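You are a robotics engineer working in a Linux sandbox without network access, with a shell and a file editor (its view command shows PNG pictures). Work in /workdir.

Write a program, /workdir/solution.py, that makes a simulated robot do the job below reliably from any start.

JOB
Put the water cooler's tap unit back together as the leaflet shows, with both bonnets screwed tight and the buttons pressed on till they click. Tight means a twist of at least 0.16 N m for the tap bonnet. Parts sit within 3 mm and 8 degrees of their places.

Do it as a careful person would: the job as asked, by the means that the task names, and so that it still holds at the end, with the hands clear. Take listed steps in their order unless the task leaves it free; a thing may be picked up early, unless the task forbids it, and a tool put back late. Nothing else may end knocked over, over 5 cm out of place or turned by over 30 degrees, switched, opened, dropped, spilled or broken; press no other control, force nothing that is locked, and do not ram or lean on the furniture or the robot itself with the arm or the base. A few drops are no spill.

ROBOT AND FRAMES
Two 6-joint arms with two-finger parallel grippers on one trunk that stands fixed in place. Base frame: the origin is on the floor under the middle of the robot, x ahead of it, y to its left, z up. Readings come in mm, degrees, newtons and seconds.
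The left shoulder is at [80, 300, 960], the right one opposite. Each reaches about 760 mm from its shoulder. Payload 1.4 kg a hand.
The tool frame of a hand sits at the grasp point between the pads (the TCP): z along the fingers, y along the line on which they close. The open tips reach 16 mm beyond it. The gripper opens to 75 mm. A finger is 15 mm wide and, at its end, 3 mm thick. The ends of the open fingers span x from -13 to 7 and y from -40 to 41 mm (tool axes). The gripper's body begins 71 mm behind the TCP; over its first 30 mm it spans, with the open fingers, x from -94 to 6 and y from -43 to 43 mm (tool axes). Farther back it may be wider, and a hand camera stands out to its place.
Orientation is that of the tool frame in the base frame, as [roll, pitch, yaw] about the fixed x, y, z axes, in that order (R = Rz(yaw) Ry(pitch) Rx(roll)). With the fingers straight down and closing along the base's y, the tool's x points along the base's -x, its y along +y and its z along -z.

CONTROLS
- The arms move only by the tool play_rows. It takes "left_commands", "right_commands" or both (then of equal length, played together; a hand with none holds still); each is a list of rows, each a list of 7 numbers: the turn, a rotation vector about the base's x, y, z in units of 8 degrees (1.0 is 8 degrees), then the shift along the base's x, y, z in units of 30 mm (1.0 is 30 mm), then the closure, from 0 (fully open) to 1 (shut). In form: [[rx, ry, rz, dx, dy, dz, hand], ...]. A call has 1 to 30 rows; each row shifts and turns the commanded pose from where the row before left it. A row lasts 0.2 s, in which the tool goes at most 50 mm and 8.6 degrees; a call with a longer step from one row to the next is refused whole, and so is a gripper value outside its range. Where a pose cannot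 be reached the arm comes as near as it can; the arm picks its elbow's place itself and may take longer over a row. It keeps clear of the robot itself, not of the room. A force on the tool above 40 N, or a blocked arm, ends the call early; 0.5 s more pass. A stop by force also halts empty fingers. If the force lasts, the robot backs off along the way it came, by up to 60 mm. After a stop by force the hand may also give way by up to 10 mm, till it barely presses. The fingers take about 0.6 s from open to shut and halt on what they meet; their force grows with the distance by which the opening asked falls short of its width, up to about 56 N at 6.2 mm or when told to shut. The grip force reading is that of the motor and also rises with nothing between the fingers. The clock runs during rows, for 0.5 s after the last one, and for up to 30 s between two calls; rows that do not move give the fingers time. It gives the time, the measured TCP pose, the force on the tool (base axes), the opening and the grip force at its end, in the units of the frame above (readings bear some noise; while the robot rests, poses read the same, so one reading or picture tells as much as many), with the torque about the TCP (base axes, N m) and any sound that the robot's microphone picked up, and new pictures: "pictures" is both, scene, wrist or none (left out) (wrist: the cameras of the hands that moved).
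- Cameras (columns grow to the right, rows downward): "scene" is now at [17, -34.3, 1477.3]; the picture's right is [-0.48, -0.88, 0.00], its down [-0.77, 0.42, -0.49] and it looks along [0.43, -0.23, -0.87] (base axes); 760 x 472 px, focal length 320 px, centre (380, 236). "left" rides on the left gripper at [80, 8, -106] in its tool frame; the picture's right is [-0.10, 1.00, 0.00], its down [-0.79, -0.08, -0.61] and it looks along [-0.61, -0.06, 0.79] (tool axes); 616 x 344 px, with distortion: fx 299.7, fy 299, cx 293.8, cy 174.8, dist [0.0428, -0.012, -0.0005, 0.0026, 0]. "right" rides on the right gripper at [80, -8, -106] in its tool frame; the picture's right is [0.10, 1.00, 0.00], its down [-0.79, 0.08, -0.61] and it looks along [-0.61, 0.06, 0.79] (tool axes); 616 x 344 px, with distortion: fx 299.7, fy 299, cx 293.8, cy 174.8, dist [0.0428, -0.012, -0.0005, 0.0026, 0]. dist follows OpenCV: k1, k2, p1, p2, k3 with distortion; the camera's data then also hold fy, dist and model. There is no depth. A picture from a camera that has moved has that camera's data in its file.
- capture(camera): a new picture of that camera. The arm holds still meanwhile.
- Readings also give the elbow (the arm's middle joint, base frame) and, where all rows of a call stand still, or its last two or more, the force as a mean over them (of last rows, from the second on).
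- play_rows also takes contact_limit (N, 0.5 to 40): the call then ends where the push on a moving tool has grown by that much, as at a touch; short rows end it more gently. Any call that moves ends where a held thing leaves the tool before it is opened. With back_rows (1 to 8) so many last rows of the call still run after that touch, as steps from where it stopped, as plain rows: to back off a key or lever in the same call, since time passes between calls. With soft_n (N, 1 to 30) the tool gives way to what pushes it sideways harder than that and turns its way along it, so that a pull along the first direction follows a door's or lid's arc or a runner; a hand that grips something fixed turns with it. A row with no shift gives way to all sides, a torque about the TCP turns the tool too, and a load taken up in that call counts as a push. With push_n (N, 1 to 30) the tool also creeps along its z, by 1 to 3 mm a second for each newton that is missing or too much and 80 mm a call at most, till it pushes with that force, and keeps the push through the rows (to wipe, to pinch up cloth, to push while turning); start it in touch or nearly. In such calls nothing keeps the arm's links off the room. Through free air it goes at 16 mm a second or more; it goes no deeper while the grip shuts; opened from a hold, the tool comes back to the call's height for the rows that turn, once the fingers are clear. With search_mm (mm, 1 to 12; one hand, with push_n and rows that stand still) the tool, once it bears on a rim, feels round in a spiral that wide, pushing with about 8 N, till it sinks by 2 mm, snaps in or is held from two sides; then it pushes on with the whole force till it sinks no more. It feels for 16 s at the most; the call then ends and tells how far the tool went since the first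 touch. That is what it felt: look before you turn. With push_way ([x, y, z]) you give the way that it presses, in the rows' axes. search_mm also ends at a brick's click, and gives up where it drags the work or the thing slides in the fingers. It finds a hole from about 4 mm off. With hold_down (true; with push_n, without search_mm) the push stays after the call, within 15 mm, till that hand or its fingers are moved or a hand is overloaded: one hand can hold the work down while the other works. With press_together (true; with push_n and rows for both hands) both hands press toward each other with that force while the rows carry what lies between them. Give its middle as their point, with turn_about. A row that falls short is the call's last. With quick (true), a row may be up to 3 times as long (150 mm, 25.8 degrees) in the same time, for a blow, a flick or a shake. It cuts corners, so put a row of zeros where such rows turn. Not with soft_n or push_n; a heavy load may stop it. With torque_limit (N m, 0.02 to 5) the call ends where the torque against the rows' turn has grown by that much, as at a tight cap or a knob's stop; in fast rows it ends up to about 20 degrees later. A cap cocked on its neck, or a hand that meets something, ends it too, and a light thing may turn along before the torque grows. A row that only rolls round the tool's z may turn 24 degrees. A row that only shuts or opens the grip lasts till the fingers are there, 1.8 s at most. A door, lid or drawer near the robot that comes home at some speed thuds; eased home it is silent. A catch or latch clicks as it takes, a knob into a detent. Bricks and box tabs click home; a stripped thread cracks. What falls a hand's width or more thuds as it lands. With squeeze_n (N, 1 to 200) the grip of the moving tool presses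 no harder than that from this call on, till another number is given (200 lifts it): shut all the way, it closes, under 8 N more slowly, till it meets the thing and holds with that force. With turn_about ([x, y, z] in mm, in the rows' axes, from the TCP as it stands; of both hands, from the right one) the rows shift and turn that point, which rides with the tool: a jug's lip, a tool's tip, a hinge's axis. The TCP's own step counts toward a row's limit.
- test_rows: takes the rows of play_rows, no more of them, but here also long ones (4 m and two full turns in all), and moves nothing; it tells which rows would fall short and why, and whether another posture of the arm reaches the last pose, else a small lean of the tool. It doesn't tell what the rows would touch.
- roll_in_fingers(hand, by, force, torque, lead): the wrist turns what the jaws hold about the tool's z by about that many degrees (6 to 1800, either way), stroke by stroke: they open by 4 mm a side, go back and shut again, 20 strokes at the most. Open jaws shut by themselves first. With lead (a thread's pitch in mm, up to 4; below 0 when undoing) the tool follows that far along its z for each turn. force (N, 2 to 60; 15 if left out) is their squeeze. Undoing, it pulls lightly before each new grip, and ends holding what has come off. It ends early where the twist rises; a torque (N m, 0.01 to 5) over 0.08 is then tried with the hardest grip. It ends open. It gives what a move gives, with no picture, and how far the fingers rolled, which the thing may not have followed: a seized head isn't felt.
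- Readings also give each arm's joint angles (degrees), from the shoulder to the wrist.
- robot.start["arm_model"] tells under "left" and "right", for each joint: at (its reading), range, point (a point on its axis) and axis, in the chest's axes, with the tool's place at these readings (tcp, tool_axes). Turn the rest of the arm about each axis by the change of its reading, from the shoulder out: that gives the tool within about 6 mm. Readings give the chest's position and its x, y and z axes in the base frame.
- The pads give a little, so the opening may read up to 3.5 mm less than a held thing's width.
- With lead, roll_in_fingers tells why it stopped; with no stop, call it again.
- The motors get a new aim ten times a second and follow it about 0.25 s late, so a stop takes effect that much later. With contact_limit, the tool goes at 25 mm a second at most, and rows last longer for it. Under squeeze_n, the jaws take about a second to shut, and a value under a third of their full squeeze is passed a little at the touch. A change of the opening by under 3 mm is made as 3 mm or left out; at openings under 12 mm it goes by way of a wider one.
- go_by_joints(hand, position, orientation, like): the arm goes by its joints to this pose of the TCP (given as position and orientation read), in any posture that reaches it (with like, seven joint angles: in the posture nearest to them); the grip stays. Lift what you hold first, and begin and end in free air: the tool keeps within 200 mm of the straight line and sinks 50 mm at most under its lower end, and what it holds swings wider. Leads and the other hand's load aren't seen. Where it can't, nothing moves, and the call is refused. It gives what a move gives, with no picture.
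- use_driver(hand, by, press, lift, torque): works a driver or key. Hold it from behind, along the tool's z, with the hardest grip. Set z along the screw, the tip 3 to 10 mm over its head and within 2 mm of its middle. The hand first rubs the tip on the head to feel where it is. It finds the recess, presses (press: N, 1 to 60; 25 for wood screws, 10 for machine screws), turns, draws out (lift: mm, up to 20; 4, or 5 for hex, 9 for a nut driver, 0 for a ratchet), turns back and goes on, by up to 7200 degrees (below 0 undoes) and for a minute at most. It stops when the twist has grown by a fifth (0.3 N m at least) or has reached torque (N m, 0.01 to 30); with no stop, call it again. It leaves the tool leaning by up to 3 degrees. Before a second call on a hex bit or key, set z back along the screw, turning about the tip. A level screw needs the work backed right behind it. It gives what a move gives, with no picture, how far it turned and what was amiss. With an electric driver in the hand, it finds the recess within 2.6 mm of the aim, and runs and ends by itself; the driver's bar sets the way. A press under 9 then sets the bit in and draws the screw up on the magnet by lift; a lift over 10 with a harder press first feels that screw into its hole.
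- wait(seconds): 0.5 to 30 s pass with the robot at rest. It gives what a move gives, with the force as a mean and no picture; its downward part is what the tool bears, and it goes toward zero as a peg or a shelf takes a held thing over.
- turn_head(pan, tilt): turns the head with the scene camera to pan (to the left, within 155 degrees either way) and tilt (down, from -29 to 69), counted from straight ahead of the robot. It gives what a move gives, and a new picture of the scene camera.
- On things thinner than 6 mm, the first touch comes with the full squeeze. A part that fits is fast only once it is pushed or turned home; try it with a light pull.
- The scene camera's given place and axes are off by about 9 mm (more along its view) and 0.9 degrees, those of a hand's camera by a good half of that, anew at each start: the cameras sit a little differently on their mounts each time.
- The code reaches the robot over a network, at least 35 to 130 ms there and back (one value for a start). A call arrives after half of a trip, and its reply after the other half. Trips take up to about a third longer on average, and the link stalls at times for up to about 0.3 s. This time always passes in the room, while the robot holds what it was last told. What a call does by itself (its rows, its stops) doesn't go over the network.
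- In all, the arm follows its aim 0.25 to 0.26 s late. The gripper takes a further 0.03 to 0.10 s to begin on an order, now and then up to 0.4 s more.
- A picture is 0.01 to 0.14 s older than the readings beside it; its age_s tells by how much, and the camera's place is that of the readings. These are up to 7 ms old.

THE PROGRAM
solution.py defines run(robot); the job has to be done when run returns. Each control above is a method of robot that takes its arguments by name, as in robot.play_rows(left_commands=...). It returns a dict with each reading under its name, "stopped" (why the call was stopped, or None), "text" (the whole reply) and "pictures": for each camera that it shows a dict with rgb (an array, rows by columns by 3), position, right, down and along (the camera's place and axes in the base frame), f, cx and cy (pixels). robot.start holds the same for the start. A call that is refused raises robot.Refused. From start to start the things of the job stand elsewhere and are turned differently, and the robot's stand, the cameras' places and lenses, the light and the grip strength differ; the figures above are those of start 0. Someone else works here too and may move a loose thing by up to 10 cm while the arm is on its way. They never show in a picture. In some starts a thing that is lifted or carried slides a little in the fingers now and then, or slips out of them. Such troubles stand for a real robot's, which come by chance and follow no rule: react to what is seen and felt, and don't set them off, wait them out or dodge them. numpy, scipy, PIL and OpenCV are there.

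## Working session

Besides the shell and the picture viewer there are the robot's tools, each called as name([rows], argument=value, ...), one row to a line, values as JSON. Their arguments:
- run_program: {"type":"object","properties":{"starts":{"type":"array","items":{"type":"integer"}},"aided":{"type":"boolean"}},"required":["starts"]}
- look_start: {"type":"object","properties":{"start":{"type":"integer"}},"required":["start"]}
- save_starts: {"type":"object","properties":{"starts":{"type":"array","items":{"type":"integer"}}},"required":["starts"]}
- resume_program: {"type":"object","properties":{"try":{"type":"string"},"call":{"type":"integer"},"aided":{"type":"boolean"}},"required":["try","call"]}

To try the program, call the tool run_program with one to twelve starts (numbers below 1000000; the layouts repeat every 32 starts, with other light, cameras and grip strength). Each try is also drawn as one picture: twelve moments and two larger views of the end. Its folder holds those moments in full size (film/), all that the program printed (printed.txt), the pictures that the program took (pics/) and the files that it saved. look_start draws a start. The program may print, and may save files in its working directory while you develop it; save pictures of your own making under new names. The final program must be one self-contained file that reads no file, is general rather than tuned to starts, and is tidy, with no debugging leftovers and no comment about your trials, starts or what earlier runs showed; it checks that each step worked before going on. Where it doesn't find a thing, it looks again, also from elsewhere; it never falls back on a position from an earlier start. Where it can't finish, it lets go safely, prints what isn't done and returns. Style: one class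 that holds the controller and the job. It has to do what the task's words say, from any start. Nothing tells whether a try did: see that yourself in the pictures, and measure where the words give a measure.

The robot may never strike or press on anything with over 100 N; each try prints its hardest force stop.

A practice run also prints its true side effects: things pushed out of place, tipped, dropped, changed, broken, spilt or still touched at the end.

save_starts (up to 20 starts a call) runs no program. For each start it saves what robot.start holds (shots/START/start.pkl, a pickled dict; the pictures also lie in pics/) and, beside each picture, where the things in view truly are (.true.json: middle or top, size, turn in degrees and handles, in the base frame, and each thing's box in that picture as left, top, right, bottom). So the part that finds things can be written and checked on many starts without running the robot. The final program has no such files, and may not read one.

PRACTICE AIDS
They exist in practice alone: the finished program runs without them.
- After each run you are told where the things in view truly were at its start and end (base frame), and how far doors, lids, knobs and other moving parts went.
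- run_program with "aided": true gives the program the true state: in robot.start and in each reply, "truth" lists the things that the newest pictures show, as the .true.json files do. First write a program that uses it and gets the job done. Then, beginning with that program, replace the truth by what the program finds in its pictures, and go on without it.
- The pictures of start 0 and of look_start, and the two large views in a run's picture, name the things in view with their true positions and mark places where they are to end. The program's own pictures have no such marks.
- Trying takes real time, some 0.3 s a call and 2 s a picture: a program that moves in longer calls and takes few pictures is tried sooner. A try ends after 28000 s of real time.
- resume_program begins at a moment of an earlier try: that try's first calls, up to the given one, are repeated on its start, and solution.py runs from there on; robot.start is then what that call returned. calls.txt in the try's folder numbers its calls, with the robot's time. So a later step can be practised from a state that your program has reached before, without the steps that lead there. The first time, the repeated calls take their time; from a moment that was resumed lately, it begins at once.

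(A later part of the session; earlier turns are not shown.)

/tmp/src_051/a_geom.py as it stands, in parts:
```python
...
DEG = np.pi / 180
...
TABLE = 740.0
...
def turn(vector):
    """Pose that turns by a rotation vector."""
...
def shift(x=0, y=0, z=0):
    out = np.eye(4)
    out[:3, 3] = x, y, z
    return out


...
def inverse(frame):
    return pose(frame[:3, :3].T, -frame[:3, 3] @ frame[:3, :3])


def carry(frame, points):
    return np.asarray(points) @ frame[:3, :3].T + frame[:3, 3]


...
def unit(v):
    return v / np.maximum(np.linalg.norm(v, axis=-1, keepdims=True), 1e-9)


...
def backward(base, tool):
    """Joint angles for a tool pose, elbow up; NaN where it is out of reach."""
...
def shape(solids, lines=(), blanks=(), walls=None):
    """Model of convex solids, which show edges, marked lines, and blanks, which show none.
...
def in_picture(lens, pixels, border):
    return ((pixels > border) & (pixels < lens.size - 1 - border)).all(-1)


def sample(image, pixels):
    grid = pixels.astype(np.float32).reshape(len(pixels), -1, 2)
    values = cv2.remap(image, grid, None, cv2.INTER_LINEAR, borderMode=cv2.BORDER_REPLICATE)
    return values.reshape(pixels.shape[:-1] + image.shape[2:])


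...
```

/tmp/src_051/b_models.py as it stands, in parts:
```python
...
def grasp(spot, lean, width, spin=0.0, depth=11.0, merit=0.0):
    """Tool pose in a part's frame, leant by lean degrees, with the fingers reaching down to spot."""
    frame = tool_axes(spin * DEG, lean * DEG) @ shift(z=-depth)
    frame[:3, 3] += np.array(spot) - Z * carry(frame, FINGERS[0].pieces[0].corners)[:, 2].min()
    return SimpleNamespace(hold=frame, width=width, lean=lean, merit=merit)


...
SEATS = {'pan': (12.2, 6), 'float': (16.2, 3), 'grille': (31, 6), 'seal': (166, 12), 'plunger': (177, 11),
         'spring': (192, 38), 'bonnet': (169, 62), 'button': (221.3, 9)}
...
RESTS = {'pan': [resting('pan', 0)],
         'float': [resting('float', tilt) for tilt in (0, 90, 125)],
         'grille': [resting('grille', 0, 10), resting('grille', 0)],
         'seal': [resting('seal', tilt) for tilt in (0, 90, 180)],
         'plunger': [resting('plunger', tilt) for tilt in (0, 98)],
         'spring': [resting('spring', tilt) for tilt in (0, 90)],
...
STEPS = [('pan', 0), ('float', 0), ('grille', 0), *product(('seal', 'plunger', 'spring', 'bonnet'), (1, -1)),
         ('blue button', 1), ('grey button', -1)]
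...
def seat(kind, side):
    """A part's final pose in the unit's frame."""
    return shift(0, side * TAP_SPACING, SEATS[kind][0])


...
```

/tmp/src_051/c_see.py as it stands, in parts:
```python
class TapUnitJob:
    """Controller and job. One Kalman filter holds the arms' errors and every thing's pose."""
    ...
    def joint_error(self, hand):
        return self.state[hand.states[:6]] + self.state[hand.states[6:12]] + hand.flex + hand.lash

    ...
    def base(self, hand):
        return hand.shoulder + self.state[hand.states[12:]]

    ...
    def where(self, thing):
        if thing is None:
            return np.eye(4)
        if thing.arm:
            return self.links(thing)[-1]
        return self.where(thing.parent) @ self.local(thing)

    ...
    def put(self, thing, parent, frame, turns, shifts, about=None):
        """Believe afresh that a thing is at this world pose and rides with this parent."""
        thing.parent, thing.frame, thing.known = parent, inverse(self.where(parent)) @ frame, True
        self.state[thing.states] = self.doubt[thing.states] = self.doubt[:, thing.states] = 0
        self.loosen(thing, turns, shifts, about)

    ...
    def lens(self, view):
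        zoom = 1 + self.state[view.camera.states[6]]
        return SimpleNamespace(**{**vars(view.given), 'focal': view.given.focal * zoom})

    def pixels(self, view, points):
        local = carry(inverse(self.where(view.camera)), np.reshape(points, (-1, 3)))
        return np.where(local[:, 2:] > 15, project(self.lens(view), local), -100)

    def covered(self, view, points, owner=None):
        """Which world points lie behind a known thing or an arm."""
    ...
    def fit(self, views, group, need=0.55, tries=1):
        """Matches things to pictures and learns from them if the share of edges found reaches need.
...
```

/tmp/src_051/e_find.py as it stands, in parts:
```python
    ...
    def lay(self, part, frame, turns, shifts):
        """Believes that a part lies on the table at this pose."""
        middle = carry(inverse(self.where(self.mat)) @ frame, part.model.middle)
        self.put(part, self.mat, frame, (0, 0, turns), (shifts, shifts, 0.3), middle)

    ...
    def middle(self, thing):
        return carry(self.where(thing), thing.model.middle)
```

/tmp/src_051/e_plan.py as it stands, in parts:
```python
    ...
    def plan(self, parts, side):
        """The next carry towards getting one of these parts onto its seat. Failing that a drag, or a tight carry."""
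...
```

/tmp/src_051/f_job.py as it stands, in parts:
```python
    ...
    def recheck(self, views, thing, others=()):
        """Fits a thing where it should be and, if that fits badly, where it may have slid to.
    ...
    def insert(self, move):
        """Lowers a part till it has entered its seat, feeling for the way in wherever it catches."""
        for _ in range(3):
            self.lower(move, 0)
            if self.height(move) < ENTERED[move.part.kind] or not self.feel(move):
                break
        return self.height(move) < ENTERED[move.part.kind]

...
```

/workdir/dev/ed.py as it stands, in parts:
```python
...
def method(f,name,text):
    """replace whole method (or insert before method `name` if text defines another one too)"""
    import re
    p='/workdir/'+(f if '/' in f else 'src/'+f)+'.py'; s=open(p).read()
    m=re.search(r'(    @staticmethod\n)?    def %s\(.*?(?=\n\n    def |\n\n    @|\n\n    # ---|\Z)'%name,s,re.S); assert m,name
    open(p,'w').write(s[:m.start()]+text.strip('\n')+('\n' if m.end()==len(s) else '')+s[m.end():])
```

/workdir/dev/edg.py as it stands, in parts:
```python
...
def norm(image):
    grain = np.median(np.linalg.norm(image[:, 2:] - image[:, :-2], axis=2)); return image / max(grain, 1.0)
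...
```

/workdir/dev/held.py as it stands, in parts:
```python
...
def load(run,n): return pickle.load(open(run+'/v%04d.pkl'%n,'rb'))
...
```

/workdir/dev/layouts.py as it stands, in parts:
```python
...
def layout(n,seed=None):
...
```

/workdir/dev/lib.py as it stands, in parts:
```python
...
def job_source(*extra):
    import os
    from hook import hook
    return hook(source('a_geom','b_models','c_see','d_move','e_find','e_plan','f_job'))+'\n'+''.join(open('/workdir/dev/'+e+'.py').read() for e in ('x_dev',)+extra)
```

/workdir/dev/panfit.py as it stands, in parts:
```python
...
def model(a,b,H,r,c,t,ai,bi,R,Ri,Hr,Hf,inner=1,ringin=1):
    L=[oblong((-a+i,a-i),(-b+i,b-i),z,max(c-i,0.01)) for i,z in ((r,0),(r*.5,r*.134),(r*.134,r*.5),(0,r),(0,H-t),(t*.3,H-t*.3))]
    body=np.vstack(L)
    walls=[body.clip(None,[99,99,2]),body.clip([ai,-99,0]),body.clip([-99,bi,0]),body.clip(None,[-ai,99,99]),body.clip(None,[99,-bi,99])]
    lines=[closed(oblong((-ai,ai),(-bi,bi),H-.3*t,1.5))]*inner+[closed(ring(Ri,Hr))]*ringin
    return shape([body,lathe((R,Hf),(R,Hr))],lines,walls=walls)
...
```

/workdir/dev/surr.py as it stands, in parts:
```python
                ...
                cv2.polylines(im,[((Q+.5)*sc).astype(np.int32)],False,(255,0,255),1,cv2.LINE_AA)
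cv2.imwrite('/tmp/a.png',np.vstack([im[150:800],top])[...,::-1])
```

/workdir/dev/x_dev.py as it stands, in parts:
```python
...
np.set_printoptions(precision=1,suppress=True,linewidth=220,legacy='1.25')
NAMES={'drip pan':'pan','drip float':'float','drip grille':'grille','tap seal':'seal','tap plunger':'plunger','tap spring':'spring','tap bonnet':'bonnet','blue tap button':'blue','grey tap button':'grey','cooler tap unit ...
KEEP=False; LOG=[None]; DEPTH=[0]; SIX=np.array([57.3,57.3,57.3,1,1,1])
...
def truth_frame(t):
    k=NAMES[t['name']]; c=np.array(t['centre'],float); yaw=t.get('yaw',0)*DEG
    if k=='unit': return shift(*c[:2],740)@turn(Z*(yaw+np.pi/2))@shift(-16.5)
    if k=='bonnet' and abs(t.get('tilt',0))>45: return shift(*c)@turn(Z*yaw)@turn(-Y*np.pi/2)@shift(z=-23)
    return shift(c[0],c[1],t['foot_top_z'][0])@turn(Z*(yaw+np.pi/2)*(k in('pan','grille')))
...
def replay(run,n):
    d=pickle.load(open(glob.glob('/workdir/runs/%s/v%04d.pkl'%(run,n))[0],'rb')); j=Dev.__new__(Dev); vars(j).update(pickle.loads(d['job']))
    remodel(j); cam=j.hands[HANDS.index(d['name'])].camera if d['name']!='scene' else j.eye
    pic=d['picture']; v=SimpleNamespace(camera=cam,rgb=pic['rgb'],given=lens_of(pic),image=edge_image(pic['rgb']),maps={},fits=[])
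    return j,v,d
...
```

```bash
cd /workdir; cat /tmp/coil2.py; sed -n 120,175p dev/x_dev.py; cat dev/layouts.py; df -h /workdir /tmp | tail -2
```

```text
import sys; sys.path.insert(0,'/workdir/dev')
from lib import *
exec(job_source())
import re,glob
LOG[0]=open('/dev/null','w')
def contrast(self,view,part):
    heights = np.linspace(4, 16, 25)
    spots = carry(self.where(part), heights[:, None] * Z)
    pixels, fronts = self.pixels(view, spots), spots + 6.5 * unit(self.where(view.camera)[:3, 3] - spots)
    part.known=False; hid=self.covered(view, fronts).any(); part.known=True
    if hid or not in_picture(self.lens(view), pixels, 4).all(): return None
    shades = sample(np.log(view.rgb.astype(np.float32).mean(2) + 10), pixels[None])[0]
    return np.std(shades - np.polyval(np.polyfit(heights, shades, 2), heights))
rng=np.random.default_rng(0); T=[];Ph=[]
for run in sorted(glob.glob('/workdir/runs/04[2-8]_*'))[int(sys.argv[1])::2]:
    if not glob.glob(run+'/v*.pkl'): continue
    name=run.split('/')[-1]
    for m in re.finditer(r'#(\d+) [LR] (.*) spring@mat \[(.*?)\].* d\[(.*?)\] t(\d+)',open(run+'/dev.txt').read()):
        n=int(m.group(1)); d=np.linalg.norm([float(x) for x in m.group(4).split()])
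        if d>4 or 'UNSEEN' in m.group(2): continue
        j,v,D=replay(name,n); SU=[]; j.report_fit=lambda *a:SU.append(a[-1]); j.robot=SimpleNamespace(n=0)
        pos=np.array([float(x) for x in m.group(3).split()])
        p=min([p for p in j.parts if p.kind=='spring'],key=lambda p:np.linalg.norm((inverse(j.where(j.unit))@j.where(p))[:3,3]-pos))
        j.recheck([v],j.unit,[j.mat]); j.recheck([v],p); c=contrast(j,v,p)
        T.append((c,name,n,int(m.group(5))))
        F=j.where(p); st=(j.state.copy(),j.doubt.copy())
        for k in range(4):
            j.state,j.doubt=st[0].copy(),st[1].copy(); a=rng.uniform(0,6.3); r=rng.uniform(30,70)
            j.lay(p,shift(r*np.cos(a),r*np.sin(a))@F,3,1.5); SU.clear(); seen=j.recheck([v],p)
            if seen and np.linalg.norm((j.where(p)-F)[:3,3])>12: Ph.append(max(SU))
            elif seen is False: Ph.append('no')
print(len(T),'true; covered',sum(t[0] is None for t in T)); print([(round(float(t[0]),3),*t[1:]) for t in sorted([t for t in T if t[0] is not None])[:8]])
print('phantoms rejected',sum(x=='no' for x in Ph),'accepted',sorted(round(float(x),3) if x is not None else -1 for x in Ph if x!='no'))
    log('HOME' if r else 'NOTHOME',part.kind,'behind',c[0],'above',c[1],s.state_of(move.guide) if move.guide else ''); return r
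Dev.is_home=_home
def _confirm(s,view,part,frame,rests):
    r=TapUnitJob.confirm(s,view,part,frame,rests); log('confirm',r,sorted([f[-1][-4:] for f in view.fits if f[-1][:4]==part.name[:4]])[::-1][:6],s.state_of(part)); return r
Dev.confirm=_confirm
for _n in ('drag','slot_in','feel','tuck','take','mate','lay_down','leave_seated','start_thread','screw','hunt','calibrate','search_seat','search_tray'): traced(_n)
def remodel(j):
    for t in j.things:
        if t.name=='body': t.model=STALK if t.model.corners[:,0].max()>50 else PALM
        elif t.name=='plate': t.model=MOUNT_PLATE
        elif t.name=='unit': t.model=UNIT
        elif hasattr(t,'kind'): t.model=SHAPES[t.kind]; t.misses=getattr(t,'misses',[]); t.lead=getattr(t,'lead',0); t.failures=getattr(t,'failures',0)
def thaw(robot,run,tag):
    n,b=pickle.loads(open(glob.glob('/workdir/runs/%s/ck_%s.pkl'%(run,tag))[0],'rb').read()); j=Dev.__new__(Dev); j.robot=Wrap(robot,n); vars(j).update(pickle.loads(b))
    j.reply=robot.start; remodel(j); j.random=np.random.default_rng(1)
    return j
def replay(run,n):
    d=pickle.load(open(glob.glob('/workdir/runs/%s/v%04d.pkl'%(run,n))[0],'rb')); j=Dev.__new__(Dev); vars(j).update(pickle.loads(d['job']))
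    remodel(j); cam=j.hands[HANDS.index(d['name'])].camera if d['name']!='scene' else j.eye
    pic=d['picture']; v=SimpleNamespace(camera=cam,rgb=pic['rgb'],given=lens_of(pic),image=edge_image(pic['rgb']),maps={},fits=[])
    return j,v,d
def guarded(j,f):
    try: f()
    except Exception: traceback.print_exc(file=sys.stdout); log(traceback.format_exc())
    j.flush(0); print('calls',j.robot.n,'cpu %.0f'%time.process_time())
"""offline planning over all layouts: layouts.py [list]"""
import sys,re
sys.path.insert(0,'/workdir/dev'); from lib import *
exec(job_source())
def log(*a): pass
def layout(n,seed=None):
    st=pickle.load(open('/workdir/shots/%d/start.pkl'%n,'rb'))
    class R: start=st; Refused=Exception
    j=Dev(Wrap(R))
    blk=open('/workdir/all_starts.txt').read().split('== ')[n+1].split('\n')[1:]; T=[]
    for l in blk:
        if '[' not in l: continue
        name=l[:l.index('[')].strip(); v=[float(x) for x in re.findall(r'-?\d+\.?\d*',l[l.index('['):])]
        if name in NAMES: T.append(dict(name=name,centre=v[:3],yaw=v[6],tilt=v[7],foot_top_z=v[8:10]))
    U=[t for t in T if t['name']=='cooler tap unit']; g=[t for t in T if t['name']=='drip grille']
    O=truth_frame(U[0]) if U else shift(g[0]['centre'][0]+158.5,g[0]['centre'][1]+105,740)
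    j.put(j.mat,None,O,0,0); j.put(j.unit,j.mat,O,0,0)
    for t in T:
        k=NAMES[t['name']]
        if k=='unit': continue
        p=[p for p in j.parts if p.name.split()[0]==k and not p.known][0]; j.put(p,j.mat,truth_frame(t),0,0)
    for h in j.hands:
        if seed is not None:
            e=np.random.default_rng(seed*7+h.side+1).normal(size=6)*JOINT_ERROR; f=forward(h.shoulder,TRUED_POSTURE)
            j.state[h.states[:6]]=e; j.state[h.states[12:]]=-joint_twists(f,f[-1,:3,3])[3:]@e
        j.note_posture(h,forward(h.shoulder,np.array([40*h.side,3,88,72,0,0])*DEG)[-1],75)
    return j
def simulate(j,show=True):
    out=[]
    for name,side in STEPS:
        parts=[p for p in j.parts if p.name==name and p.known and p.parent is j.mat]
        if not parts: out.append(name[:4]+':absent'); continue
        tag=''
        for k in range(4):
            try: m=TapUnitJob.plan(j,parts,side)
            except RuntimeError: out.append('%s:NONE%s'%(name[:4],[j.local(p)[:2,3].round().tolist() for p in parts])); m=None; break
            if j.leeway: tag+='L'
            if m.rating<12: tag+='(%.0f)'%m.rating
            if m.pull is not None:
                tag+='G%s'%m.pull[:2].round().tolist(); j.put(m.part,j.mat,shift(*m.pull)@j.where(m.part),0,0); m.part.drags+=1; continue
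            if m.side is not None: break
            tag+='D'; j.put(m.part,j.mat,j.where(j.mat)@m.target,0,0)
        if tag: out.append(name[:4]+':'+tag)
        j.put(m.part if m else parts[0],j.unit,j.where(j.unit)@seat(parts[0].kind,side),0,0)
        if name=='bonnet' and m:
            try: r=TapUnitJob.plan_strokes(j,m.part); (r[2]-r[3])/DEG<59 and out.append('stroke%.0f'%((r[2]-r[3])/DEG))
            except RuntimeError: out.append('stroke:NONE')
    return out
if __name__=='__main__':
    for n in map(int,sys.argv[1].split(',')):
        t=time.process_time(); j=layout(n,n+int(sys.argv[2]) if len(sys.argv)>2 else None); print(n,j.where(j.mat)[:2,3].round(),*simulate(j),'%.0fs'%(time.process_time()-t),flush=True)
/dev/vda        252G   44G   38G  54% /
/dev/vda        252G   44G   38G  54% /
```

```bash
cd /workdir; export OMP_NUM_THREADS=1 OPENBLAS_NUM_THREADS=1; cat > dev/texdata.py <<'E'
import sys; sys.path.insert(0,'/workdir/dev')
from lib import *
exec(job_source())
import re,glob
LOG[0]=open('/dev/null','w')
rng=np.random.default_rng(0); OUT=[]
def keep(j,v,p,label,name,n,su):
    F=j.where(p); eye=j.where(v.camera)[:3,3]; px=j.pixels(v,carry(F,p.model.corners))
    hh=np.linspace(2,15,14); spots=carry(F,hh[:,None]*Z); fronts=spots+6.5*unit(eye-spots)
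    k=p.known; p.known=False; hid=j.covered(v,fronts); p.known=k
    if not in_picture(j.lens(v),px,3).all(): return
    OUT.append(dict(label=label,run=name,n=n,su=su,px=px,axis=j.pixels(v,spots),hid=hid,dist=np.linalg.norm(eye-j.middle(p)),cos=abs(unit(eye-j.middle(p))@F[:3,2]),rgb=v.rgb))
for run in sorted(glob.glob('/workdir/runs/04[0-8]_*'))[int(sys.argv[1])::2]:
    if not glob.glob(run+'/v*.pkl'): continue
    name=run.split('/')[-1]; txt=open(run+'/dev.txt').read()
    for m in re.finditer(r'#(\d+) [LR] (.*) spring@mat \[(.*?)\].* d\[(.*?)\] t(\d+)',txt):
        n=int(m.group(1)); d=np.linalg.norm([float(x) for x in m.group(4).split()])
        if d>4 or 'UNSEEN' in m.group(2): continue
        try: j,v,D=replay(name,n)
        except Exception as e: continue
        SU=[]; j.report_fit=lambda *a:SU.append(a[-1]); j.robot=SimpleNamespace(n=0)
        pos=np.array([float(x) for x in m.group(3).split()])
        p=min([p for p in j.parts if p.kind=='spring'],key=lambda p:np.linalg.norm((inverse(j.where(j.unit))@j.where(p))[:3,3]-pos))
        j.recheck([v],j.unit,[j.mat]); SU.clear(); j.recheck([v],p)
        keep(j,v,p,'true',name,n,max(SU,default=0))
        F=j.where(p); st=(j.state.copy(),j.doubt.copy())
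        for k in range(4):
            j.state,j.doubt=st[0].copy(),st[1].copy(); a=rng.uniform(0,6.3); r=rng.uniform(30,90)
            spot=F[:3,3]*[1,1,0]+[r*np.cos(a),r*np.sin(a),TABLE]
            j.lay(p,shift(*spot)@turn(Z*rng.uniform(0,6.3))@RESTS['spring'][k%2],3,1.5); SU.clear(); seen=j.recheck([v],p)
            near=min(np.linalg.norm(j.middle(p)-j.middle(q)) for q in j.parts if q.kind=='spring' and q is not p)
            if seen and np.linalg.norm((j.where(p)-F)[:3,3])>20 and near>20: keep(j,v,p,'phantom',name,n,max(SU))
pickle.dump(OUT,open('/tmp/tex%s.pkl'%sys.argv[1],'wb')); print(len(OUT))
E
time (python3 dev/texdata.py 0 & python3 dev/texdata.py 1; wait)
```

```text
147
142
real	0m56.049s
user	1m41.684s
sys	0m1.673s
```

```bash
cd /workdir; export OMP_NUM_THREADS=1 OPENBLAS_NUM_THREADS=1; rm -f /tmp/a.png; cat > /tmp/tex.py <<'E'
import pickle,numpy as np,cv2
D=pickle.load(open('/tmp/tex0.pkl','rb'))+pickle.load(open('/tmp/tex1.pkl','rb'))
def stat(d,s1,s2,q,shrink=.75):
    g=np.log(d['rgb'].astype(np.float32).mean(2)+10); dog=np.abs(cv2.GaussianBlur(g,(0,0),s1)-cv2.GaussianBlur(g,(0,0),s2))
    px=d['px']; c=px.mean(0); px=c+shrink*(px-c); m=np.zeros(g.shape,np.uint8); cv2.fillConvexPoly(m,cv2.convexHull(px.round().astype(np.int32)),1)
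    return np.quantile(dog[m>0],q), np.median(dog)
from scipy.stats import mannwhitneyu
T=[d for d in D if d['label']=='true' and d['hid'].mean()<.5]; P=[d for d in D if d['label']=='phantom' and d['hid'].mean()<.5]; print(len(T),len(P),len(D))
for s1,s2 in ((.5,1),(.7,1.4),(1,2)):
  for q in (.25,.5):
    a=np.array([stat(d,s1,s2,q) for d in T]); b=np.array([stat(d,s1,s2,q) for d in P])
    for nm,f in (('abs',lambda x:x[:,0]),('rel',lambda x:x[:,0]/x[:,1])):
        A,B=f(a),f(b); th=np.quantile(A,.02)
        print(s1,s2,q,nm,'auc %.3f'%(mannwhitneyu(A,B)[0]/len(A)/len(B)),'true min %.4f q2 %.4f q10 %.4f med %.4f'%(A.min(),th,np.quantile(A,.1),np.median(A)),'phantom pass %.2f med %.4f'%((B>th).mean(),np.median(B)))
def tile(d):
    c=d['px'].mean(0); r=max(np.ptp(d['px'],axis=0).max()*.9,12); im=cv2.warpAffine(d['rgb'][...,::-1],np.array([[50/r,0,50-50/r*c[0]],[0,50/r,50-50/r*c[1]]]),(100,100),flags=cv2.INTER_CUBIC)
    im=cv2.convertScaleAbs(im,alpha=235/max(60,np.percentile(d['rgb'],99)))[::-1,::-1].copy(); cv2.putText(im,'%.0f %.2f'%(1000*stat(d,.7,1.4,.5)[0],d['su']),(2,12),0,.42,(0,255,255),1); return im
k=lambda d:stat(d,.7,1.4,.5)[0]
rows=sorted(T,key=k)[:32]+sorted(P,key=k)[::-1][:48]
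cv2.imwrite('/tmp/a.png',np.vstack([np.hstack([tile(d) for d in rows[i:i+16]]) for i in range(0,len(rows),16)]))
E
python3 /tmp/tex.py
```

```text
159 100 289
0.5 1 0.25 abs auc 0.934 true min 0.0067 q2 0.0108 q10 0.0161 med 0.0292 phantom pass 0.10 med 0.0050
0.5 1 0.25 rel auc 0.924 true min 1.4172 q2 1.6311 q10 2.0589 med 5.4716 phantom pass 0.19 med 0.9031
0.5 1 0.5 abs auc 0.921 true min 0.0235 q2 0.0276 q10 0.0358 med 0.0624 phantom pass 0.11 med 0.0116
0.5 1 0.5 rel auc 0.907 true min 2.9176 q2 3.3367 q10 4.7320 med 11.9320 phantom pass 0.23 med 1.9990
0.7 1.4 0.25 abs auc 0.920 true min 0.0105 q2 0.0141 q10 0.0190 med 0.0326 phantom pass 0.15 med 0.0052
0.7 1.4 0.25 rel auc 0.904 true min 1.7816 q2 1.8899 q10 2.6756 med 6.1642 phantom pass 0.29 med 1.0957
0.7 1.4 0.5 abs auc 0.912 true min 0.0290 q2 0.0319 q10 0.0428 med 0.0707 phantom pass 0.16 med 0.0122
0.7 1.4 0.5 rel auc 0.884 true min 3.6773 q2 4.0951 q10 5.7909 med 13.5446 phantom pass 0.33 med 2.8337
1 2 0.25 abs auc 0.871 true min 0.0140 q2 0.0168 q10 0.0197 med 0.0325 phantom pass 0.29 med 0.0081
1 2 0.25 rel auc 0.841 true min 1.8193 q2 2.0325 q10 3.0209 med 6.1585 phantom pass 0.41 med 1.5942
1 2 0.5 abs auc 0.868 true min 0.0315 q2 0.0370 q10 0.0434 med 0.0698 phantom pass 0.33 med 0.0182
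1 2 0.5 rel auc 0.830 true min 3.8809 q2 4.4118 q10 6.4005 med 13.5122 phantom pass 0.46 med 4.0132
```

View /tmp/a.png

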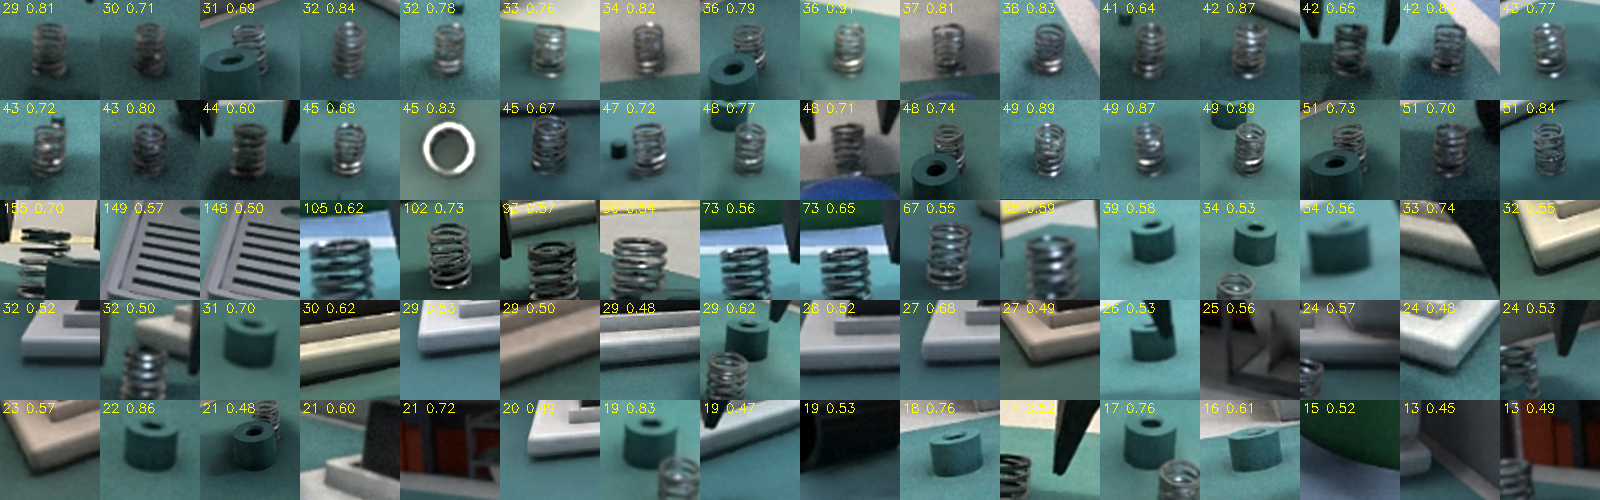

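```bash
cd /workdir; export OMP_NUM_THREADS=1 OPENBLAS_NUM_THREADS=1; grep -n "leave_seated" -A3 runs/048_start416/dev.txt | cut -c1-170 | sed -n 18,60p; cat > dev/texdata2.py <<'E'
import sys; sys.path.insert(0,'/workdir/dev')
from lib import *
exec(job_source())
import re,glob
LOG[0]=open('/dev/null','w')
OUT=[]
def keep(j,v,p,label,name,n,su):
    F=j.where(p); eye=j.where(v.camera)[:3,3]; px=j.pixels(v,carry(F,p.model.corners))
    hh=np.linspace(2,15,14); spots=carry(F,hh[:,None]*Z); fronts=spots+6.5*unit(eye-spots)
    k=p.known; p.known=False; hid=j.covered(v,fronts); p.known=k
    if not in_picture(j.lens(v),px,3).all(): return
    OUT.append(dict(label=label,run=name,n=n,su=su,px=px,axis=j.pixels(v,spots),hid=hid,dist=np.linalg.norm(eye-j.middle(p)),cos=abs(unit(eye-j.middle(p))@F[:3,2]),rgb=v.rgb))
for run in sorted(glob.glob('/workdir/runs/04[0-8]_*'))[int(sys.argv[1])::2]:
    if not glob.glob(run+'/v*.pkl'): continue
    name=run.split('/')[-1]; txt=open(run+'/dev.txt').read()
    for m in re.finditer(r'#(\d+) L (.*) (spring|plunger)@unit \[(.*?)\].* d\[(.*?)\] t(\d+)',txt):
        n=int(m.group(1)); d=np.linalg.norm([float(x) for x in m.group(5).split()])
        if d>4 or 'UNSEEN' in m.group(2) or ' R ' not in m.group(2): continue
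        side=np.sign(float(m.group(4).split()[1]))
        for k in (n-1,n):
            try: j,v,D=replay(name,k)
            except Exception as e: continue
            SU=[]; j.report_fit=lambda *a:SU.append(a[-1]); j.robot=SimpleNamespace(n=0)
            j.recheck([v],j.unit,[j.mat]); SU.clear()
            home=j.where(j.unit)@seat('spring',side)
            p=min([p for p in j.parts if p.kind=='spring'],key=lambda p:np.linalg.norm(j.where(p)[:3,3]-home[:3,3]))
            j.put(p,j.unit,home,(3,3,0),(.8,.8,1.5)); seen=j.recheck([v],p)
            if seen is not None: keep(j,v,p,'true' if m.group(3)=='spring' else 'phantom',name,k,max(SU,default=0))
pickle.dump(OUT,open('/tmp/texs%s.pkl'%sys.argv[1],'wb')); print(len(OUT))
E
time (python3 dev/texdata2.py 0 & python3 dev/texdata2.py 1; wait)
rm -f /tmp/a.png; cat > /tmp/tex.py <<'E'
import pickle,numpy as np,cv2
from scipy.stats import mannwhitneyu
def stat(d,step,q,shrink=.75,blur=.5):
    g=cv2.GaussianBlur(np.log(d['rgb'].astype(np.float32).mean(2)+10),(0,0),blur)
    px=d['px']; c=px.mean(0); px=c+shrink*(px-c); m=np.zeros(g.shape,np.uint8); cv2.fillConvexPoly(m,cv2.convexHull(px.round().astype(np.int32)),1)
    P=np.argwhere(m)[:,::-1].astype(np.float32); u=d['axis'][-1]-d['axis'][0]; u=(u/np.linalg.norm(u)*(step if step>0 else max(1.2,-step*300/d['dist']))).astype(np.float32)
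    s=lambda k:cv2.remap(g,(P+k*u)[None],None,cv2.INTER_LINEAR)[0]
    return np.quantile(np.abs(s(-1)+s(1)-2*s(0)),q)
def tile(d,k):
    c=d['px'].mean(0); r=max(np.ptp(d['px'],axis=0).max()*.9,12); im=cv2.warpAffine(d['rgb'][...,::-1],np.array([[50/r,0,50-50/r*c[0]],[0,50/r,50-50/r*c[1]]]),(100,100),flags=cv2.INTER_CUBIC)
    im=cv2.convertScaleAbs(im,alpha=235/max(60,np.percentile(d['rgb'],99)))[::-1,::-1].copy(); cv2.putText(im,'%.0f %.2f'%(1000*k(d),d['su']),(2,12),0,.42,(0,255,255),1); return im
rows=[]; k=lambda d:stat(d,2,.5)
for f in ('tex','texs'):
    D=pickle.load(open('/tmp/%s0.pkl'%f,'rb'))+pickle.load(open('/tmp/%s1.pkl'%f,'rb'))
    T=[d for d in D if d['label']=='true' and d['hid'].mean()<.5]; P=[d for d in D if d['label']=='phantom' and d['hid'].mean()<.5]; print(f,len(T),len(P),len(D),'dist',np.quantile([d['dist'] for d in T],[0,.5,1]))
    for step in (1.5,2,-1.2):
      for q in (.3,.5):
        A=np.array([stat(d,step,q) for d in T]); B=np.array([stat(d,step,q) for d in P]); th=np.quantile(A,.02)
        print(step,q,'auc %.3f'%(mannwhitneyu(A,B)[0]/len(A)/len(B)),'true min %.4f q2 %.4f q10 %.4f med %.4f'%(A.min(),th,np.quantile(A,.1),np.median(A)),'phantom pass %.2f med %.4f q80 %.4f max %.4f'%((B>th).mean(),np.median(B),np.quantile(B,.8),B.max()))
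    rows+=sorted(T,key=k)[:16]+sorted(P,key=k)[::-1][:32]
cv2.imwrite('/tmp/a.png',np.vstack([np.hstack([tile(d,k) for d in rows[i:i+16]]) for i in range(0,len(rows),16)]))
E
python3 /tmp/tex.py
```

```text
206- INSTALLED seal 1
207- CHECKPOINT seal-1 call 412 t 806.5 cpu 138
--
231: > leave_seated #458
232-  #462 L un87 se99 R un83 se82  seal@unit [ -0.4 -52.  166.1] ax[ 0.2 -0.3] y0.0 d[ 0.2 -0.   0. ] t0
233- INSTALLED seal -1
234- CHECKPOINT plunger1 call 462 t 902.0 cpu 144
--
265: > leave_seated #521
266-  #525 L un88 pl93 R un91 pl85  plunger@unit [  0.   52.3 177.3] ax[0.4 0. ] y-0.0 d[0.7 0.3 0.8] t0
267- INSTALLED plunger 1
268- CHECKPOINT plunger-1 call 525 t 1029.0 cpu 151
--
295: > leave_seated #587
296-  #591 L un87 pl88 R un83 pl72  plunger@unit [ -0.  -51.9 177.2] ax[-0.1 -0.6] y-0.0 d[ 0.5 -0.2  0.6] t0
297- INSTALLED plunger -1
298- CHECKPOINT spring1 call 591 t 1136.6 cpu 157
--
329: > leave_seated #646
330-  #650 L un87 pl84 sp45 R un83 pl80 sp80  spring@unit [ -0.   52.4 192.4] ax[1.6 1.6] y-0.0 d[ 0.7 -0.4  0.9] t0
331- INSTALLED spring 1
332- CHECKPOINT spring-1 call 650 t 1240.2 cpu 164
--
356: > leave_seated #689
357-  #693 L un91 pl84 sp67 R un84 pl85 sp69  spring@unit [  0.5 -52.5 191.5] ax[1.5 0.4] y-0.0 d[ 0.3 -0.4  0.1] t0
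358- INSTALLED spring -1
359- CHECKPOINT bonnet1 call 693 t 1326.4 cpu 167
--
632: > leave_seated #1321
633-  #1325 L un92 bl95 R un96 bl95  blue button@unit [  0.3  52.7 222. ] ax[-0.6  0.9] y0.0 d[1.1 0.5 0.4] t0
634- INSTALLED blue button 1
635- CHECKPOINT grey-1 call 1325 t 2582.7 cpu 223
--
661: > leave_seated #1369
662-  #1373 L un93 gr88 R un91 gr89  grey button@unit [ -0.6 -52.4 221.8] ax[-1.5  0.2] y0.0 d[0.2 0.3 0.1] t0
663- INSTALLED grey button -1
88
85
tex 159 100 289 dist [136.3783128  163.16503382 215.38098394]
1.5 0.3 auc 0.948 true min 0.0294 q2 0.0548 q10 0.0867 med 0.1610 phantom pass 0.11 med 0.0157 q80 0.0330 max 0.3367
1.5 0.5 auc 0.936 true min 0.1050 q2 0.1158 q10 0.1670 med 0.2925 phantom pass 0.10 med 0.0308 q80 0.0666 max 0.5686
2 0.3 auc 0.945 true min 0.0468 q2 0.0813 q10 0.1210 med 0.2297 phantom pass 0.13 med 0.0218 q80 0.0484 max 0.5068
2 0.5 auc 0.936 true min 0.1463 q2 0.1671 q10 0.2479 med 0.4139 phantom pass 0.13 med 0.0418 q80 0.0987 max 0.9088
-1.2 0.3 auc 0.953 true min 0.0377 q2 0.0801 q10 0.1224 med 0.2296 phantom pass 0.12 med 0.0194 q80 0.0377 max 0.3737
-1.2 0.5 auc 0.946 true min 0.1289 q2 0.1469 q10 0.2375 med 0.4073 phantom pass 0.13 med 0.0348 q80 0.0762 max 0.6116
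texs 96 68 173 dist [158.84037434 216.30755564 295.77830048]
1.5 0.3 auc 0.998 true min 0.0166 q2 0.0434 q10 0.0589 med 0.1296 phantom pass 0.00 med 0.0105 q80 0.0151 max 0.0284
1.5 0.5 auc 1.000 true min 0.0351 q2 0.0744 q10 0.1215 med 0.2394 phantom pass 0.00 med 0.0190 q80 0.0264 max 0.0531
2 0.3 auc 0.999 true min 0.0239 q2 0.0560 q10 0.0841 med 0.1723 phantom pass 0.00 med 0.0140 q80 0.0201 max 0.0386
2 0.5 auc 0.999 true min 0.0453 q2 0.0983 q10 0.1575 med 0.3241 phantom pass 0.00 med 0.0257 q80 0.0379 max 0.0748
-1.2 0.3 auc 0.998 true min 0.0190 q2 0.0401 q10 0.0579 med 0.1505 phantom pass 0.00 med 0.0123 q80 0.0175 max 0.0385
-1.2 0.5 auc 0.999 true min 0.0388 q2 0.0635 q10 0.1218 med 0.2933 phantom pass 0.03 med 0.0231 q80 0.0311 max 0.0740
real	0m24.920s
user	0m45.225s
sys	0m2.062s
```

View /tmp/a.png

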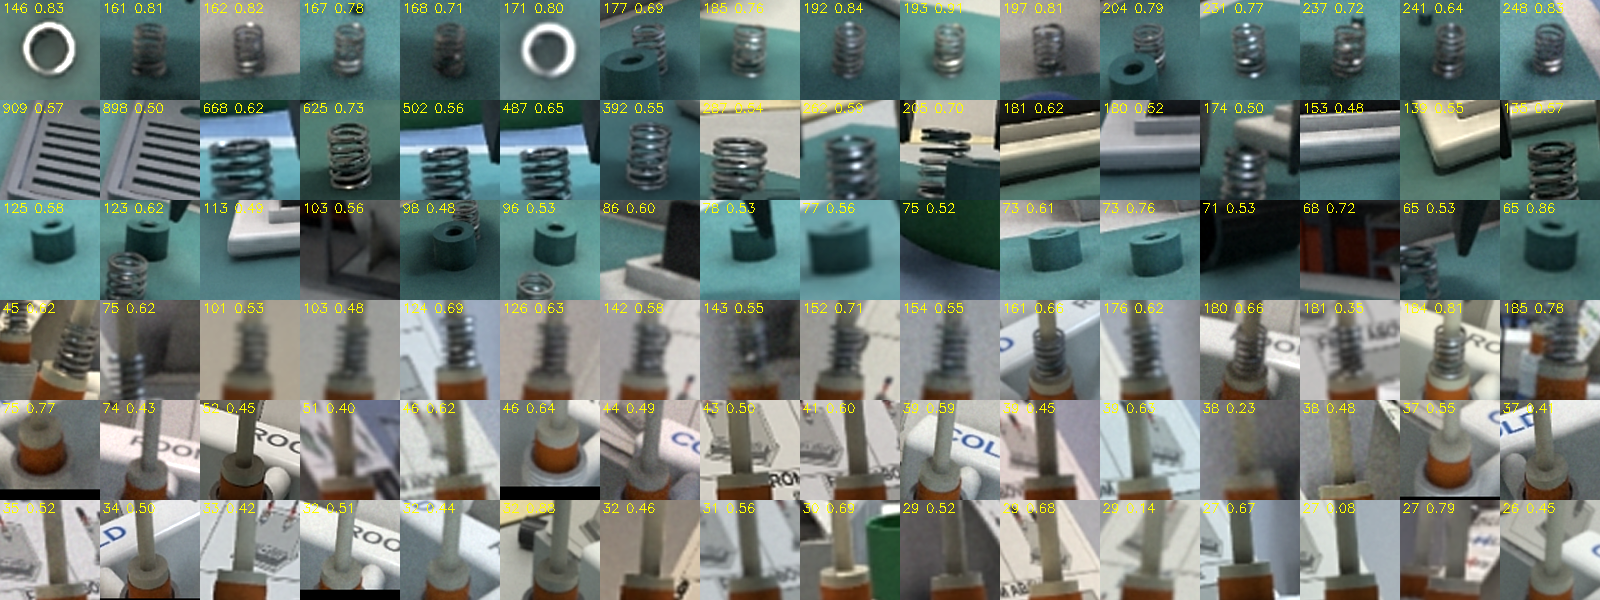

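```bash
cd /workdir; export OMP_NUM_THREADS=1 OPENBLAS_NUM_THREADS=1; cp -r src /tmp/src_pre52; python3 - <<'E'
import sys; sys.path.insert(0,'dev')
from ed import *
method('f_job','shows_coils','''    def striping(self, view, part):
        """How strongly a picture is striped along a part's axis, as coils are; NaN where it hides the part."""
        frame, eye = self.where(part), self.where(view.camera)[:3, 3]
        spots = carry(frame, np.linspace(2, 15, 14)[:, None] * Z)
        corners = self.pixels(view, carry(frame, 0.75 * part.model.corners + 0.25 * part.model.middle))
        if self.covered(view, spots + 10 * unit(eye - spots)).mean() > 0.5 or not in_picture(view.given, corners, 4).all():
            return np.nan
        inside = np.zeros(view.rgb.shape[:2], np.uint8)
        cv2.fillConvexPoly(inside, cv2.convexHull(corners.round().astype(np.int32)), 1)
        pixels, step = np.argwhere(inside)[None, :, ::-1], 1.5 * unit(np.diff(self.pixels(view, spots[::13]), axis=0))
        shades = cv2.GaussianBlur(np.log(view.rgb.astype(np.float32).mean(2) + 10), (0, 0), 0.5)
        before, here, after = (sample(shades, pixels + way * step) for way in (-1, 0, 1))
        return np.median(np.abs(before + after - 2 * here))
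''')
E
cat dev/ed.py; grep -n "def sample" -A5 src/a_geom.py; grep -n "def unit" -A4 src/a_geom.py; grep -n "def in_picture" -A4 src/a_geom.py
cat > /tmp/t2.py <<'E'
import sys; sys.path.insert(0,'/workdir/dev')
from lib import *
exec(job_source())
import re,glob
LOG[0]=open('/dev/null','w'); OUT=[]
for run in sorted(glob.glob('/workdir/runs/04[0-8]_*'))[int(sys.argv[1])::2]:
    name=run.split('/')[-1]
    for f in sorted(glob.glob(run+'/v*.pkl'))[5:17]:
        n=int(f[-8:-4])
        if n>60: break
        try: j,v,D=replay(name,n)
        except Exception: continue
        if D['name']=='scene': continue
        j.robot=SimpleNamespace(n=0); j.report_fit=lambda *a:0
        j.recheck([v],j.unit,[j.mat]); U=[t for t in D['truth'] if t['name']=='cooler tap unit']
        if not U: continue
        off=(j.where(j.unit)-truth_frame(U[0]))[:3,3]*[1,1,0]
        p=[p for p in j.parts if p.kind=='spring'][0]
        for t in D['truth']:
            if t['name']=='tap spring':
                j.lay(p,shift(*off)@truth_frame(t),3,2); su=j.fit([v],[p],.4,2)
                if su>.5:
                    eye=j.where(v.camera)[:3,3]; OUT.append((round(j.striping(v,p),3),round(su,2),int(np.linalg.norm(eye-j.middle(p))),round(unit(eye-j.middle(p))[2],2),name,n))
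OUT=[o for o in OUT if o[0]==o[0]]; print(len(OUT),np.quantile([o[0] for o in OUT],[0,.05,.1,.5]).tolist()); print(*sorted(OUT)[:8],sep='\n')
E
python3 /tmp/t2.py 0 & python3 /tmp/t2.py 1; wait
```

```text
def sub(f,a,b,n=1):
    p='/workdir/'+(f if '/' in f else 'src/'+f)+'.py'; s=open(p).read()
    assert s.count(a)>=1,('NOT FOUND',f,a[:70]); assert n==0 or s.count(a)==n,('COUNT',s.count(a),f,a[:70])
    open(p,'w').write(s.replace(a,b))
def method(f,name,text):
    """replace whole method (or insert before method `name` if text defines another one too)"""
    import re
    p='/workdir/'+(f if '/' in f else 'src/'+f)+'.py'; s=open(p).read()
    m=re.search(r'(    @staticmethod\n)?    def %s\(.*?(?=\n\n    def |\n\n    @|\n\n    # ---|\Z)'%name,s,re.S); assert m,name
    open(p,'w').write(s[:m.start()]+text.strip('\n')+('\n' if m.end()==len(s) else '')+s[m.end():])
273:def sample(image, pixels):
274-    grid = pixels.astype(np.float32).reshape(len(pixels), -1, 2)
275-    values = cv2.remap(image, grid, None, cv2.INTER_LINEAR, borderMode=cv2.BORDER_REPLICATE)
276-    return values.reshape(pixels.shape[:-1] + image.shape[2:])
277-
278-
61:def unit(v):
62-    return v / np.maximum(np.linalg.norm(v, axis=-1, keepdims=True), 1e-9)
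63-
64-
65-def azimuth(v):
269:def in_picture(lens, pixels, border):
270-    return ((pixels > border) & (pixels < lens.size - 1 - border)).all(-1)
271-
272-
273-def sample(image, pixels):
42 [0.08299999684095383, 0.0988499976694584, 0.11540000215172767, 0.22100000083446503]
(0.083, 0.85, 447, 0.61, '048_start424', 20)
(0.095, 0.69, 555, 0.43, '044_start30', 20)
(0.098, 0.81, 441, 0.68, '042_start55', 23)
(0.115, 0.67, 594, 0.47, '044_start30', 14)
(0.115, 0.89, 500, 0.55, '048_start428', 20)
(0.119, 0.69, 552, 0.43, '047_start326', 20)
(0.131, 0.94, 493, 0.61, '048_start416', 16)
(0.132, 0.82, 511, 0.58, '047_start326', 14)
44 [0.06499999761581421, 0.09914999976754188, 0.11659999787807465, 0.18250000476837158]
(0.065, 0.81, 558, 0.43, '048_start417', 20)
(0.068, 0.89, 509, 0.59, '048_start417', 14)
(0.099, 0.87, 398, 0.69, '042_start56', 20)
(0.1, 0.77, 407, 0.59, '047_start329', 30)
(0.116, 0.83, 502, 0.58, '044_start27', 33)
(0.118, 0.94, 503, 0.54, '044_start27', 20)
(0.123, 0.81, 434, 0.69, '048_start417', 14)
(0.13, 0.85, 428, 0.65, '040_start21', 24)
```

```bash
cd /workdir; export OMP_NUM_THREADS=1 OPENBLAS_NUM_THREADS=1; cat > dev/elbows.py <<'E'
import sys; sys.path.insert(0,'/workdir/dev')
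from layouts import *
import layouts as L
def elb(j,m,rise):
    t=shift(z=rise)@j.where(j.unit)@m.target@m.grasp.hold
    q=backward(j.base(m.hand),t); return min(q[2],(q-j.joint_error(m.hand))[2])/DEG
def sim(j):
    out=[]
    for name,side in STEPS:
        parts=[p for p in j.parts if p.name==name and p.known and p.parent is j.mat]
        if not parts: continue
        tag=''
        for k in range(4):
            try: m=TapUnitJob.plan(j,parts,side)
            except RuntimeError: out.append(name[:4]+':NONE'); m=None; break
            if j.leeway: tag+='L'
            if m.pull is not None: tag+='G'; j.put(m.part,j.mat,shift(*m.pull)@j.where(m.part),0,0); m.part.drags+=1; continue
            if m.side is not None: break
            tag+='D'; j.put(m.part,j.mat,j.where(j.mat)@m.target,0,0)
        if m and m.side is not None:
            e=elb(j,m,SEATS[m.part.kind][1]+5)
            if e<50 or tag: out.append('%s%s:%.0f°l%d,r%.0f'%(name[:4],tag,e,m.grasp.lean,m.rating))
        j.put(m.part if m else parts[0],j.unit,j.where(j.unit)@seat(parts[0].kind,side),0,0)
    return out
for n in map(int,sys.argv[1].split(',')):
    j=layout(n,n+int(sys.argv[2]))
    print(n,j.where(j.mat)[:2,3].round(),*sim(j),flush=True)
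E
python3 - <<'E'
import sys; sys.path.insert(0,'/workdir/dev')
from layouts import *
print(sorted((int(layout(n).where(layout(n).mat)[0,3]),n) for n in range(32)))
E
```

```text
[(393, 5), (393, 7), (393, 10), (393, 13), (393, 17), (393, 19), (393, 22), (393, 26), (393, 28), (443, 12), (443, 20), (443, 27), (493, 1), (493, 6), (493, 8), (493, 9), (493, 11), (493, 23), (493, 24), (493, 29), (543, 14), (543, 15), (543, 16), (543, 18), (543, 21), (543, 25), (543, 30), (543, 31), (592, 2), (593, 0), (593, 3), (593, 4)]
```

```bash
cd /workdir; export OMP_NUM_THREADS=1 OPENBLAS_NUM_THREADS=1; time ( (python3 dev/elbows.py 2,0,3,4,14,15 1; python3 dev/elbows.py 2,0 3) > /tmp/e1.txt & (python3 dev/elbows.py 2,0,3,4,16,18 2; python3 dev/elbows.py 3,4 3) > /tmp/e2.txt; wait); cat /tmp/e1.txt /tmp/e2.txt
```

```text
2 [592. -20.] sealD:71°l42,r22 spri:49°l48,r20 spriD:60°l42,r21 bonnD:83°l70,r23 bonnD:61°l70,r23 blue:40°l48,r20
0 [ 594. -120.] plun:45°l35,r23 spri:41°l42,r21 bonnD:112°l90,r23 bonnD:54°l80,r23 blue:36°l53,r19
3 [594. -20.] plun:45°l42,r24 spri:38°l42,r21 bonnD:95°l90,r23 blue:39°l42,r23 grey:48°l42,r23
4 [594. -20.] spri:37°l42,r21 bonnD:95°l90,r23 blueLG:58°l48,r22
14 [544. -20.] plun:50°l42,r22 bonnD:106°l80,r24
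15 [544.  30.] bonnD:104°l70,r23
2 [592. -20.] plun:45°l42,r24 spri:38°l42,r21 bonnD:93°l70,r23 bonnD:74°l70,r23 blue:39°l42,r23
0 [ 594. -120.] bonnD:113°l80,r24 bonnD:54°l90,r22 blueD:59°l42,r23
2 [592. -20.] plun:46°l42,r24 spri:39°l42,r21 bonnD:93°l70,r23 bonnD:75°l70,r23 blue:40°l42,r23 grey:48°l42,r23
0 [ 594. -120.] plun:50°l53,r23 spri:45°l53,r20 bonnD:89°l80,r23 bonnD:58°l80,r23 blue:46°l53,r20
3 [594. -20.] spri:37°l42,r21 bonnD:95°l90,r23 blue:39°l42,r23
4 [594. -20.] spri:49°l42,r21 blueLG:65°l48,r22
16 [544. -20.] bonnD:105°l90,r21
18 [ 544. -120.] bonnD:126°l80,r24
3 [594. -20.] spri:49°l42,r21 bonnD:99°l90,r23 blue:50°l42,r23
4 [594. -20.] spri:47°l42,r21 spri:40°l42,r21 bonnD:115°l90,r23 bonnD:78°l70,r23 blueLG:64°l48,r22 greyG:41°l42,r23
real	2m13.314s
user	4m6.359s
sys	0m0.195s
```

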